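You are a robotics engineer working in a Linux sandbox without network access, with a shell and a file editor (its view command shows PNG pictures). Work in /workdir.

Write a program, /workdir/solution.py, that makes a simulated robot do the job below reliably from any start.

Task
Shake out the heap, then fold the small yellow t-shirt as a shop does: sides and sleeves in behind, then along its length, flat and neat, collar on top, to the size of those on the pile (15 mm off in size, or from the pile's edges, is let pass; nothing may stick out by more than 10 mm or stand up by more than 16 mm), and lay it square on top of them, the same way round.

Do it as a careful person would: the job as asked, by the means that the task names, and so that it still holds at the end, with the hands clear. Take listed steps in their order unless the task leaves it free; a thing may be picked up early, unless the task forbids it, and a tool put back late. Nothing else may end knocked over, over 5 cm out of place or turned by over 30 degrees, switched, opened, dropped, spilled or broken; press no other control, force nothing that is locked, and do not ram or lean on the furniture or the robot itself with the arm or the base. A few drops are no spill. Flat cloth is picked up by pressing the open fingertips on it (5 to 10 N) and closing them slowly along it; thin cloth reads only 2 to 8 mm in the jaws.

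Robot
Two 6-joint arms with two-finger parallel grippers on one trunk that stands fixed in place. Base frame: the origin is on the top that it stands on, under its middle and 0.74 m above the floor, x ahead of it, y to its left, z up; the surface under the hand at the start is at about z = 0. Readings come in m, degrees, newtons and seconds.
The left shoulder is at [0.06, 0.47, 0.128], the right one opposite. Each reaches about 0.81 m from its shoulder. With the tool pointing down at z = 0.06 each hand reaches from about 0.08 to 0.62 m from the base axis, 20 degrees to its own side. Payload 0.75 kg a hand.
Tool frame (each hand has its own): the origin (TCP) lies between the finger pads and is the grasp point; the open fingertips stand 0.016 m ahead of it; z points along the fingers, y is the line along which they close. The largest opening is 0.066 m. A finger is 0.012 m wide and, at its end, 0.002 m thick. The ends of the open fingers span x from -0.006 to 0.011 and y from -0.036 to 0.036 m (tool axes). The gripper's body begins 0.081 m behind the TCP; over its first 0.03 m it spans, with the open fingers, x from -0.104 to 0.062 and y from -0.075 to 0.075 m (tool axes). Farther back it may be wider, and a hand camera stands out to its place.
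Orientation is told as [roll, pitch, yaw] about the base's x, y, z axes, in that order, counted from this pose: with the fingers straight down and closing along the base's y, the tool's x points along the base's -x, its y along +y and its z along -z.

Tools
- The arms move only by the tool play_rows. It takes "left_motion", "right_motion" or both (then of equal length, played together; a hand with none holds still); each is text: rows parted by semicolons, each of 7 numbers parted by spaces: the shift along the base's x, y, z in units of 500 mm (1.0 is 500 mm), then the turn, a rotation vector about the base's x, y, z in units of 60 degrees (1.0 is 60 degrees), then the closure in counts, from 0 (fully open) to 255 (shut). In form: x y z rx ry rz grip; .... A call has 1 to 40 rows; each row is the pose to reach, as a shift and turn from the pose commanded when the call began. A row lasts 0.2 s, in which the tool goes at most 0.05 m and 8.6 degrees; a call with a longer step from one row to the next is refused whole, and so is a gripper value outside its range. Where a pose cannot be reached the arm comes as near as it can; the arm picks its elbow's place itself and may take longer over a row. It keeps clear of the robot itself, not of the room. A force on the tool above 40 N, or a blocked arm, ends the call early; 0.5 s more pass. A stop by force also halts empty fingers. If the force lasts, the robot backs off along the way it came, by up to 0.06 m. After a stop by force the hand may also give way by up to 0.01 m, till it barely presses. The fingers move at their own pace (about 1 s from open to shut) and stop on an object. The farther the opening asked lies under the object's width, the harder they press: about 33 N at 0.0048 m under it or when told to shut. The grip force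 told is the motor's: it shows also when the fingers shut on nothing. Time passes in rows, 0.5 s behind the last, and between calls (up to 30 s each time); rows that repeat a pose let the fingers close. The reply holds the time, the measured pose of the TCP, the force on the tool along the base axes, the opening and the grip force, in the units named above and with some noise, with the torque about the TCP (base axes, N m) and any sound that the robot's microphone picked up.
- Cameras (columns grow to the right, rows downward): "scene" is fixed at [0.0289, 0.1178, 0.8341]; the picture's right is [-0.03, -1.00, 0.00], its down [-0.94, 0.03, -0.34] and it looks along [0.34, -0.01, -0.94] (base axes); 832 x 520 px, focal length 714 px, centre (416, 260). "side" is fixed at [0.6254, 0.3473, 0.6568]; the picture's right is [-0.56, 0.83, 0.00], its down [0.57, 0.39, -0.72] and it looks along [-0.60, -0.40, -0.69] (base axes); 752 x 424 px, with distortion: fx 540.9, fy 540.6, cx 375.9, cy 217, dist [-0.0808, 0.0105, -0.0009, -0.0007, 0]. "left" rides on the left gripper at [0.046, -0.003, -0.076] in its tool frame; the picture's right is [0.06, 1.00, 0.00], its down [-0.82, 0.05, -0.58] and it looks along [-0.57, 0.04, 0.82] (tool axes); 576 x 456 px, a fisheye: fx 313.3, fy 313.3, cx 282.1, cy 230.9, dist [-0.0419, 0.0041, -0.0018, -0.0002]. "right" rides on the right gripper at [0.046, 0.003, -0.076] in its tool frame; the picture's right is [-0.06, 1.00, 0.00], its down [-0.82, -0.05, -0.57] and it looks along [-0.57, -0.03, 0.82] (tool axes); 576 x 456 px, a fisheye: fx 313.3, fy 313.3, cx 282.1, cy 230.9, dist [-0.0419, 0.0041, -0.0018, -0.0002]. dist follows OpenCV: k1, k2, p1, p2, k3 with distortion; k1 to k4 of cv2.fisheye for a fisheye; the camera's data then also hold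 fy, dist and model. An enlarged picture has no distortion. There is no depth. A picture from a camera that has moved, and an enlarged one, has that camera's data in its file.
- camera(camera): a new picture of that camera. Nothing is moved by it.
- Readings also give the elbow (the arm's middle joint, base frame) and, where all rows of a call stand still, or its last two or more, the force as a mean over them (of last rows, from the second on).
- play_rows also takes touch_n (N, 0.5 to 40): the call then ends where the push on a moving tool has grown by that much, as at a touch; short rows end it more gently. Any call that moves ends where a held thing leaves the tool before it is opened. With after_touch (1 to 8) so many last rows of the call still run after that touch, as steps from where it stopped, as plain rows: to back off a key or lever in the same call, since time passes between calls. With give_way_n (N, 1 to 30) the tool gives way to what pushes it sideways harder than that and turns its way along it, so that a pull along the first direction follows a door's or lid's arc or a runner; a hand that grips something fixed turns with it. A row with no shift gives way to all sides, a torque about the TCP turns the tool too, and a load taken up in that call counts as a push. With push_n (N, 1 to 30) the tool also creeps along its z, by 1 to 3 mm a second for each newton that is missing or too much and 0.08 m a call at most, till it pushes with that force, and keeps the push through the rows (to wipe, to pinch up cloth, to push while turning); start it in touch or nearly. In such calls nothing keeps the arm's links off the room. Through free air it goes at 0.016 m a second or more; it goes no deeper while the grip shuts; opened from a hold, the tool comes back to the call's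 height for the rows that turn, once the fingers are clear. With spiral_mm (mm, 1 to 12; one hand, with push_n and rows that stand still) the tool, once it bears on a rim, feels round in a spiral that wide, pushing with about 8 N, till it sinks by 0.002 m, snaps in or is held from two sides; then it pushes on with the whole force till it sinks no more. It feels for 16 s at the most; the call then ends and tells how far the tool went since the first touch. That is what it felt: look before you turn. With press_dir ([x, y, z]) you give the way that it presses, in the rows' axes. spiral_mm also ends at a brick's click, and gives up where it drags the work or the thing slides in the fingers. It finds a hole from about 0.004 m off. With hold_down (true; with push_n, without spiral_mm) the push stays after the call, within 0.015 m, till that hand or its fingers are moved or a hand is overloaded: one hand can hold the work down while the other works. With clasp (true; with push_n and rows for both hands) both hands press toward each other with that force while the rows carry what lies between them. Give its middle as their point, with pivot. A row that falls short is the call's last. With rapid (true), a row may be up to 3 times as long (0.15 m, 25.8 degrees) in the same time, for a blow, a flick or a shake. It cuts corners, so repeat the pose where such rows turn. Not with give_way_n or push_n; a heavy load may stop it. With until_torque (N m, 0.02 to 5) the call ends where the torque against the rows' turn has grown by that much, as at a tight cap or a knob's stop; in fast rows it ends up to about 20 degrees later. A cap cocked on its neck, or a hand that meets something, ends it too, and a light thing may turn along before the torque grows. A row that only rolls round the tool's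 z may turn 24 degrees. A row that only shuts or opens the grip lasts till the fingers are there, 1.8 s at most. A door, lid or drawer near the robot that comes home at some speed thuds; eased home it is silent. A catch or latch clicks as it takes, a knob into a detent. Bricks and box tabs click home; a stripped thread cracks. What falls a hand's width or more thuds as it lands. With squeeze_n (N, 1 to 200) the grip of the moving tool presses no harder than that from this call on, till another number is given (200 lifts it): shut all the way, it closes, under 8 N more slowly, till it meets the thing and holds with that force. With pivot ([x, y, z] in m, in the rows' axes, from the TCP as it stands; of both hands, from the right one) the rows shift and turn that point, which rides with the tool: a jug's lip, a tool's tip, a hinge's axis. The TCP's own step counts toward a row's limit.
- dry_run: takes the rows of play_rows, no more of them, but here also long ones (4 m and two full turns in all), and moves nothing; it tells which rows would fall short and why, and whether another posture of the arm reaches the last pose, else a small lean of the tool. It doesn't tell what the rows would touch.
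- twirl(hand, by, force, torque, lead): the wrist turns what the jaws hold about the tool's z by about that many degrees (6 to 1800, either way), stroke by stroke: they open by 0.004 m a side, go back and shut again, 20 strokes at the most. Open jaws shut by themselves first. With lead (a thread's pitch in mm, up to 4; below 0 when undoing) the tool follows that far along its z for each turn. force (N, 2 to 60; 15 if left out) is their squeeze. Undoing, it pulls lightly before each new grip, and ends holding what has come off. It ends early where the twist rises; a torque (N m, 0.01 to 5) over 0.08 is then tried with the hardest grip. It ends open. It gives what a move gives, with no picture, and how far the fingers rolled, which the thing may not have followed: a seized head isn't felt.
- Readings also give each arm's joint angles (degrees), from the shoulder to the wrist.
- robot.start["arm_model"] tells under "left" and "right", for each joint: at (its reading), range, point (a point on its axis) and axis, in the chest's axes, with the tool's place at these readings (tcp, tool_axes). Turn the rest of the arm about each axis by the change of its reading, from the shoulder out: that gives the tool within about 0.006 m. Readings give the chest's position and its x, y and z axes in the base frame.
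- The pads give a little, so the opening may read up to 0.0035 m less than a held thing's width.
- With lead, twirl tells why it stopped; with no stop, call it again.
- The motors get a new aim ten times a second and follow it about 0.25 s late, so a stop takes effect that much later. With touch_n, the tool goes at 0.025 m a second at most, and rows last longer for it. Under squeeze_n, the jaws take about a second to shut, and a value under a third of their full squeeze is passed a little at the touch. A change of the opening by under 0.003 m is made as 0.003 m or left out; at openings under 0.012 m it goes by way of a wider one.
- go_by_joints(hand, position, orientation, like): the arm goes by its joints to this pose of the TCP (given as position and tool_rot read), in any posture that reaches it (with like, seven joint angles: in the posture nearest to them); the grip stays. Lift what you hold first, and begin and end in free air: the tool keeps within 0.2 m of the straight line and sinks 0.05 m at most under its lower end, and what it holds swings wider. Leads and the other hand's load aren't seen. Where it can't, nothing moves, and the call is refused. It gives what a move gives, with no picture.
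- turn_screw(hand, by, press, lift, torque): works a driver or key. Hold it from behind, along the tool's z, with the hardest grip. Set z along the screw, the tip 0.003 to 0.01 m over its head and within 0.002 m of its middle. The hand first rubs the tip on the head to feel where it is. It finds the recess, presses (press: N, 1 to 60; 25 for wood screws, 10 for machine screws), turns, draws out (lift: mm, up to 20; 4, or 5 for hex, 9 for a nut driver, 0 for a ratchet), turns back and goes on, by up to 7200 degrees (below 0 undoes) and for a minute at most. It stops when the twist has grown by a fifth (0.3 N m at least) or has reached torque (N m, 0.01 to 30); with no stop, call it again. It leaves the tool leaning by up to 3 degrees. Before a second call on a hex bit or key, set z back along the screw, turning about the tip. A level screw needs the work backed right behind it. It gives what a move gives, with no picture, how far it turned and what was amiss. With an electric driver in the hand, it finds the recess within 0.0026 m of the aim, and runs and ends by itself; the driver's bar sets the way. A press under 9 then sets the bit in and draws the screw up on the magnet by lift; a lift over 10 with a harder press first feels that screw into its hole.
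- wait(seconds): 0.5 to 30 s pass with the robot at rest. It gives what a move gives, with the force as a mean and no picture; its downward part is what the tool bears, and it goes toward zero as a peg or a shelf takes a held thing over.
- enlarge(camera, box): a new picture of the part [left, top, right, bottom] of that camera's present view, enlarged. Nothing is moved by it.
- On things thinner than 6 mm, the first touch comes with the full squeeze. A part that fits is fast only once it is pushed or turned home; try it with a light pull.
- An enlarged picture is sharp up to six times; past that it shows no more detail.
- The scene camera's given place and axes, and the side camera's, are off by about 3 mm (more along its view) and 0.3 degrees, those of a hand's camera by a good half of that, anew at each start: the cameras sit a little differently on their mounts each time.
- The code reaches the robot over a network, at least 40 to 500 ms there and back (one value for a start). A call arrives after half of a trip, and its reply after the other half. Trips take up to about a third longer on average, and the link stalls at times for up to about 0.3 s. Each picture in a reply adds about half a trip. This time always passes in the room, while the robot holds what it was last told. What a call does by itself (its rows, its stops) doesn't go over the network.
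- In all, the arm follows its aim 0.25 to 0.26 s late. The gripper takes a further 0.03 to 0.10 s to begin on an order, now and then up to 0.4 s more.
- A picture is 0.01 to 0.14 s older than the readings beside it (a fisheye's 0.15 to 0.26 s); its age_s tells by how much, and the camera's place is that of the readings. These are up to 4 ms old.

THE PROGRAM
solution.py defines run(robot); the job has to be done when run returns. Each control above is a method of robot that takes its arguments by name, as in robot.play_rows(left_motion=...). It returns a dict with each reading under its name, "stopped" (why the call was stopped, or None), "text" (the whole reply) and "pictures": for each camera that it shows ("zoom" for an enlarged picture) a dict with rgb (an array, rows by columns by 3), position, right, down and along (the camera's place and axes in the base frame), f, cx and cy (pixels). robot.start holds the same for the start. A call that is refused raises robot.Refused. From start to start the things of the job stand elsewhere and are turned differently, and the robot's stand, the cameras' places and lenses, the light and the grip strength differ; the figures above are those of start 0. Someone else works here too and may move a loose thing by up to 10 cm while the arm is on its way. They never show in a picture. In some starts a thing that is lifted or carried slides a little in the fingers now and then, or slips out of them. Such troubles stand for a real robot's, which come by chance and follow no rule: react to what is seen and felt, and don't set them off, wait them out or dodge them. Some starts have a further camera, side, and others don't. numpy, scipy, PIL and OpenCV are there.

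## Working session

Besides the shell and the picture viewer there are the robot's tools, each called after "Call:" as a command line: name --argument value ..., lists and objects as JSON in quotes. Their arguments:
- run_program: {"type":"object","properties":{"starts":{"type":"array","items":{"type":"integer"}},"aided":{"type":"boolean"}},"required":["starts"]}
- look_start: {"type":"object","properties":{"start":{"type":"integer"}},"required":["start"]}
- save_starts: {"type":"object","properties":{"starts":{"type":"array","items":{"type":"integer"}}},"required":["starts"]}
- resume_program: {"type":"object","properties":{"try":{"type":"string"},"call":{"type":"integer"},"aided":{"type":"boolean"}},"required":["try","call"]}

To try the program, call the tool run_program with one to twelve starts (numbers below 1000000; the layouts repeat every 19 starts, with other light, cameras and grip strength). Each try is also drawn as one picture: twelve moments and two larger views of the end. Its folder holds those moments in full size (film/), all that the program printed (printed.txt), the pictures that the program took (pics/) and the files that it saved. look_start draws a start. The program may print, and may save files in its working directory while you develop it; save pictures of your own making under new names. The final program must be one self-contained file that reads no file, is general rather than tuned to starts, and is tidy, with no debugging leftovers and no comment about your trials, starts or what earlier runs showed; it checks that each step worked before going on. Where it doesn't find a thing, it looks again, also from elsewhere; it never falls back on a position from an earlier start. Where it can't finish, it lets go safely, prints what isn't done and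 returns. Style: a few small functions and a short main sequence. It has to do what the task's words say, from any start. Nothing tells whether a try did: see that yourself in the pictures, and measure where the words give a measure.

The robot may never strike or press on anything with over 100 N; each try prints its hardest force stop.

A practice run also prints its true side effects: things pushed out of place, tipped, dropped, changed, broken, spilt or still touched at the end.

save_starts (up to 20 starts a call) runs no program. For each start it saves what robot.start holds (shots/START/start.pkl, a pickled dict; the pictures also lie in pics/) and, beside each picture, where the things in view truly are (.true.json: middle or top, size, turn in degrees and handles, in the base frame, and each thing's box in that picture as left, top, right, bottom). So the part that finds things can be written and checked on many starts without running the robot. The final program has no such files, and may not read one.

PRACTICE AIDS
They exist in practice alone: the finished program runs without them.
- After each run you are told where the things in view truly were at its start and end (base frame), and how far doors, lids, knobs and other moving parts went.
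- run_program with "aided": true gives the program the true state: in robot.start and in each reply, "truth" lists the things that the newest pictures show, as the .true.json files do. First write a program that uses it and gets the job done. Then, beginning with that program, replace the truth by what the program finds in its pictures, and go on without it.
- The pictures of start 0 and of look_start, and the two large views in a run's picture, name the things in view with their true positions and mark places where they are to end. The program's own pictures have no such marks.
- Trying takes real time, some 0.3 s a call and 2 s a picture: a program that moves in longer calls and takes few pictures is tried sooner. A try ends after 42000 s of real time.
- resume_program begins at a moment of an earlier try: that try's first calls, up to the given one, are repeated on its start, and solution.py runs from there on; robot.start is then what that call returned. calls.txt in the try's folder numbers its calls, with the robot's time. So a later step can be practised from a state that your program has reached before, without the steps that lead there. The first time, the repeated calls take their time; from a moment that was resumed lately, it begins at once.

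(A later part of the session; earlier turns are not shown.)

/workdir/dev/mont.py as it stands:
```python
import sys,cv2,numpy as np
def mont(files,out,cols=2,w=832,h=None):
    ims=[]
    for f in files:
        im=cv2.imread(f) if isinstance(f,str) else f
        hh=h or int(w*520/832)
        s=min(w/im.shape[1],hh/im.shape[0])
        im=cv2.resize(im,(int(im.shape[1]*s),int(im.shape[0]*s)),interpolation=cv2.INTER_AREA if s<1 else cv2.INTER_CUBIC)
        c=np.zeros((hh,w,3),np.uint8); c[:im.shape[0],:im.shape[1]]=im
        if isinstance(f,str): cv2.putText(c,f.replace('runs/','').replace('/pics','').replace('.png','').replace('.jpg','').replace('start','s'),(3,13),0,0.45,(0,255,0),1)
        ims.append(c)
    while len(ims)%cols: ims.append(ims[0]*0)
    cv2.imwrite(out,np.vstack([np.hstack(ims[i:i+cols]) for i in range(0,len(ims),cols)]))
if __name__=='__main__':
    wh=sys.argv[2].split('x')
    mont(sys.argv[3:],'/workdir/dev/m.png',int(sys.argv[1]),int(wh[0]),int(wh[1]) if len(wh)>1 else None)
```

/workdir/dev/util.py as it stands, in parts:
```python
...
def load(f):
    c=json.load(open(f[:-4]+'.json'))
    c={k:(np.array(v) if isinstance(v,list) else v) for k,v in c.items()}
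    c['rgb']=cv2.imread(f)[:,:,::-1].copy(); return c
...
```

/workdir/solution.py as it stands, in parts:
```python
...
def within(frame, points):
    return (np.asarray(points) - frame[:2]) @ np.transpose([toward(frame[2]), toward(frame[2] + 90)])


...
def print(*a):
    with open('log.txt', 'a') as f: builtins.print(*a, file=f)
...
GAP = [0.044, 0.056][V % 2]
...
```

View /workdir/dev/m.png

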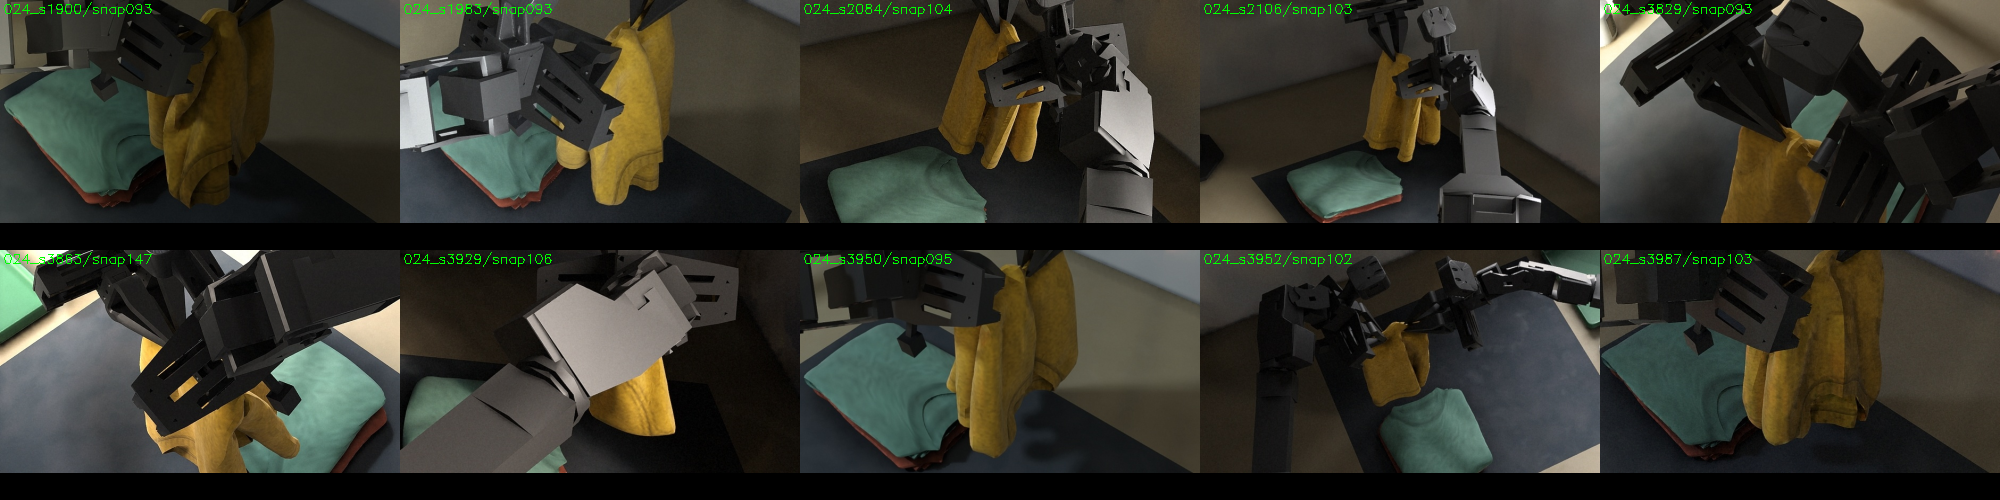

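```bash
cd /workdir
cat > dev/q27.py <<'EOF'
import sys,glob,re,json,numpy as np
sys.path.insert(0,'.')
from solution import within,placed
num=lambda d:int(d.split('start')[1].split('_')[0])
def arrs(l): return [np.array(json.loads(x)) for x in re.findall(r'\[[-\d.,\[\]e]+\]',l)]
r=lambda v:str(np.round(np.array(v,float)*1000).astype(int).tolist()).replace(', ',',')
for run in sys.argv[1:]:
  for d in sorted(glob.glob(f'runs/{run}_start*'),key=num):
    L=open(d+'/log.txt').read().split('\n'); o=[]
    for i,l in enumerate(L):
        if l.startswith('   truth'): own,neck=arrs(l)[:2]
        if l.startswith('   top'): out=np.load(d+f'/out{l.split()[0][3:]}.npy')
        if l.startswith('   FACE'):
            f=arrs(l)[0]; q=within(f,out); o=[num(d),'flat',r(f[:2]),round(f[2]),'n',r(within(f,neck[:2])[1]),'sl',r([q[:,1].min(),q[:,1].max()]),'hem',r(within(f,own[:2,:2])[:,1])]
        if 'fold_side/pinch/shut' in l: o+=['g'+'/'.join(re.findall(r' w([\d.]+)',l))]
        if l.startswith(('   edge','   strip ')):
            f=np.array([*neck[:2],arrs(l)[0][2]]); q=within(f,out)
            o+=['|','R',r([q[abs(q[:,0]-a)<.004,1].min() for a in(-.025,-.07,-.15)])]
            if 'strip' in l: print(*o,'L',r([q[abs(q[:,0]-a)<.004,1].max() for a in(-.025,-.07,-.15)]))
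            else: o+=['ny',r(neck[1])]
EOF
python3 dev/q27.py 021 024; python3 - <<'EOF'
import sys,glob,cv2
sys.path.insert(0,'dev')
from mont import mont
fs=[]
for k in range(3):
  for s,n in ((1900,3),(1983,3),(3909,4),(3887,3),(2084,4),(3929,4)):
    fs.append(cv2.imread(f'runs/024_start{s}/top{n+k:02d}.jpg')[90:590,110:590])
mont(fs,'dev/m.png',6,320,333)
EOF
```

```text
1900 flat [524,32] -1 n -10 sl [-185,218] hem [137,-148] | R [-60,-60,-59] ny -18 | R [-55,-55,-55] L [99,97,96]
1983 flat [512,34] 0 n -9 sl [-181,191] hem [139,-148] | R [-64,-62,-56] ny -11 | R [-63,-63,-61] L [84,87,85]
2106 flat [516,45] 0 n -3 sl [-167,212] hem [136,-138] | R [-76,-79,-77] ny -3 | R [-74,-72,-73] L [73,71,71]
3829 flat [519,42] -1 n -3 sl [-178,218] hem [146,-146] | R [-58,-58,-57] ny -19 | R [-70,-73,-75] L [79,76,73]
3887 flat [521,21] -3 n -3 sl [-172,226] hem [135,-154] | R [-74,-73,-71] ny -6 | R [-72,-76,-79] L [87,85,80]
3909 flat [521,43] 1 n 0 sl [-193,181] hem [143,-148] | R [-69,-68,-68] ny -7 | R [-81,-83,-90] L [44,45,46]
3929 flat [522,49] 1 n -1 sl [-212,181] hem [123,-124] | R [-82,-82,-83] ny 7 | R [-84,-84,-83] L [65,68,64]
3950 flat [521,29] -3 n 1 sl [-194,228] hem [148,-140] | R [-69,-72,-70] ny 1 | R [-61,-62,-67] L [78,78,75]
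3952 flat [520,37] -1 n -2 sl [-193,210] hem [145,-131] | R [-76,-75,-73] ny 1 | R [-60,-60,-63] L [74,75,74]
3987 flat [519,42] -1 n 8 sl [-186,197] hem [127,-137] | R [-94,-94,-90] ny 9 | R [-88,-86,-85] L [63,60,61]
1900 flat [523,37] 0 n -10 sl [-189,207] hem [140,-144] g5.9/6.9 | R [-53,-52,-53] ny -24 g5.3/2.6 | R [-56,-56,-56] L [96,94,90]
1983 flat [509,32] 0 n -7 sl [-182,203] hem [136,-145] g7.3/2.0 | R [-64,-62,-61] ny -1 g5.1/6.6 | R [-48,-48,-49] L [98,101,102]
2084 flat [516,38] 1 n -2 sl [-191,174] hem [148,-129] g3.4/5.3 | R [-84,-85,-82] ny -4 g3.6/4.3 | R [-88,-88,-89] L [57,60,59]
2106 flat [514,43] -1 n -3 sl [-208,199] hem [145,-138] g6.5/4.3 | R [-90,-94,-92] ny 12 g4.3/6.5 | R [-72,-76,-80] L [66,72,74]
3829 flat [517,43] 0 n -3 sl [-177,197] hem [145,-146] g5.2/2.9 | R [-75,-73,-66] ny -3 g5.2/5.8 | R [-69,-65,-67] L [75,77,79]
3863 flat [513,39] -1 n -4 sl [-189,174] hem [143,-138] g3.4/2.9 | R [-68,-71,-71] ny -5 g4.4/3.6 | R [-75,-75,-76] L [73,67,69]
3887 flat [522,23] -4 n 1 sl [-177,226] hem [135,-153] g4.7/4.6 | R [-69,-69,-68] ny -12 g6.1/6.5 | R [-83,-78,-72] L [94,90,85]
3909 flat [520,35] -3 n -1 sl [-189,195] hem [141,-142] g4.0/3.4 | R [-65,-65,-65] ny -14 g7.0/7.0 | R [-44,-42,-40] L [93,92,90]
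3929 flat [521,36] -1 n 0 sl [-177,206] hem [147,-134] g2.3/6.1 | R [-87,-97,-97] ny -4 g6.8/2.3 | R [-91,-92,-89] L [60,60,55]
3950 flat [518,21] -4 n 2 sl [-180,218] hem [142,-144] g4.6/5.3 | R [-82,-83,-81] ny -3 g5.5/3.7 | R [-79,-80,-81] L [74,75,70]
3952 flat [519,28] -2 n 2 sl [-179,214] hem [147,-148] g3.8/5.0 | R [-82,-81,-72] ny -4 g3.2/2.5 | R [-64,-68,-70] L [72,71,67]
3987 flat [522,43] 0 n 2 sl [-193,184] hem [131,-137] g6.1/5.0 | R [-88,-86,-85] ny 5 g4.6/4.4 | R [-84,-84,-85] L [69,59,61]
```

View /workdir/dev/m.png

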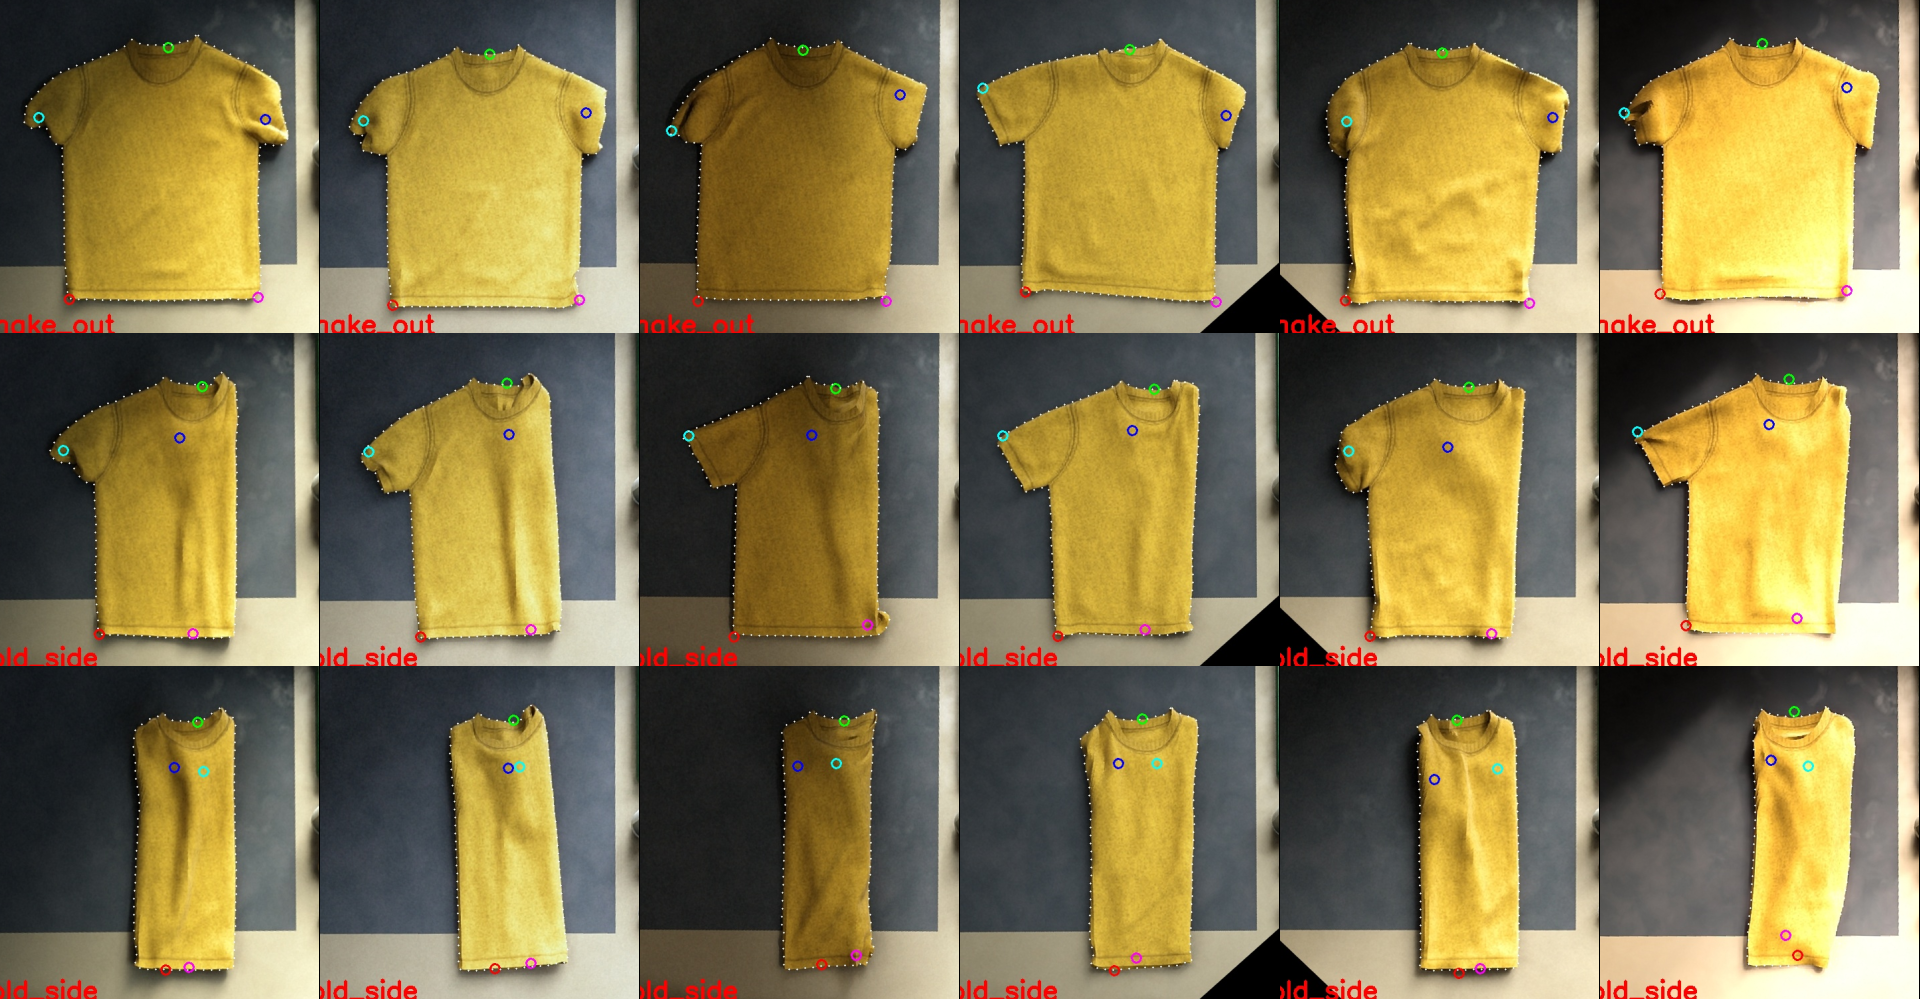

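```bash
cd /workdir; for d in runs/024_start*; do grep -B3 "FACE True" $d/log.txt | grep -o "open [0-9.]*" | tr '\n' ' '; done; python3 - <<'EOF'
import sys,glob,cv2
sys.path.insert(0,'dev')
from mont import mont
fs=[]
for h in ('left','right'):
  for s in (1900,3952,1983,2084,2106,3829):
    im=cv2.imread(glob.glob(f'runs/024_start{s}/touch*_{h}.jpg')[0])[90:330,130:440].copy(); cv2.putText(im,f'{s}{h[0]}',(5,20),0,0.7,(0,255,0),2); fs.append(im)
mont(fs,'dev/m.png',6,330,256)
EOF
```

```text
open 0.93 open 0.94 open 0.9 open 0.92 open 0.93 open 0.91 open 0.94 open 0.92 open 0.93 open 0.94 open 0.94 open 0.92 
```

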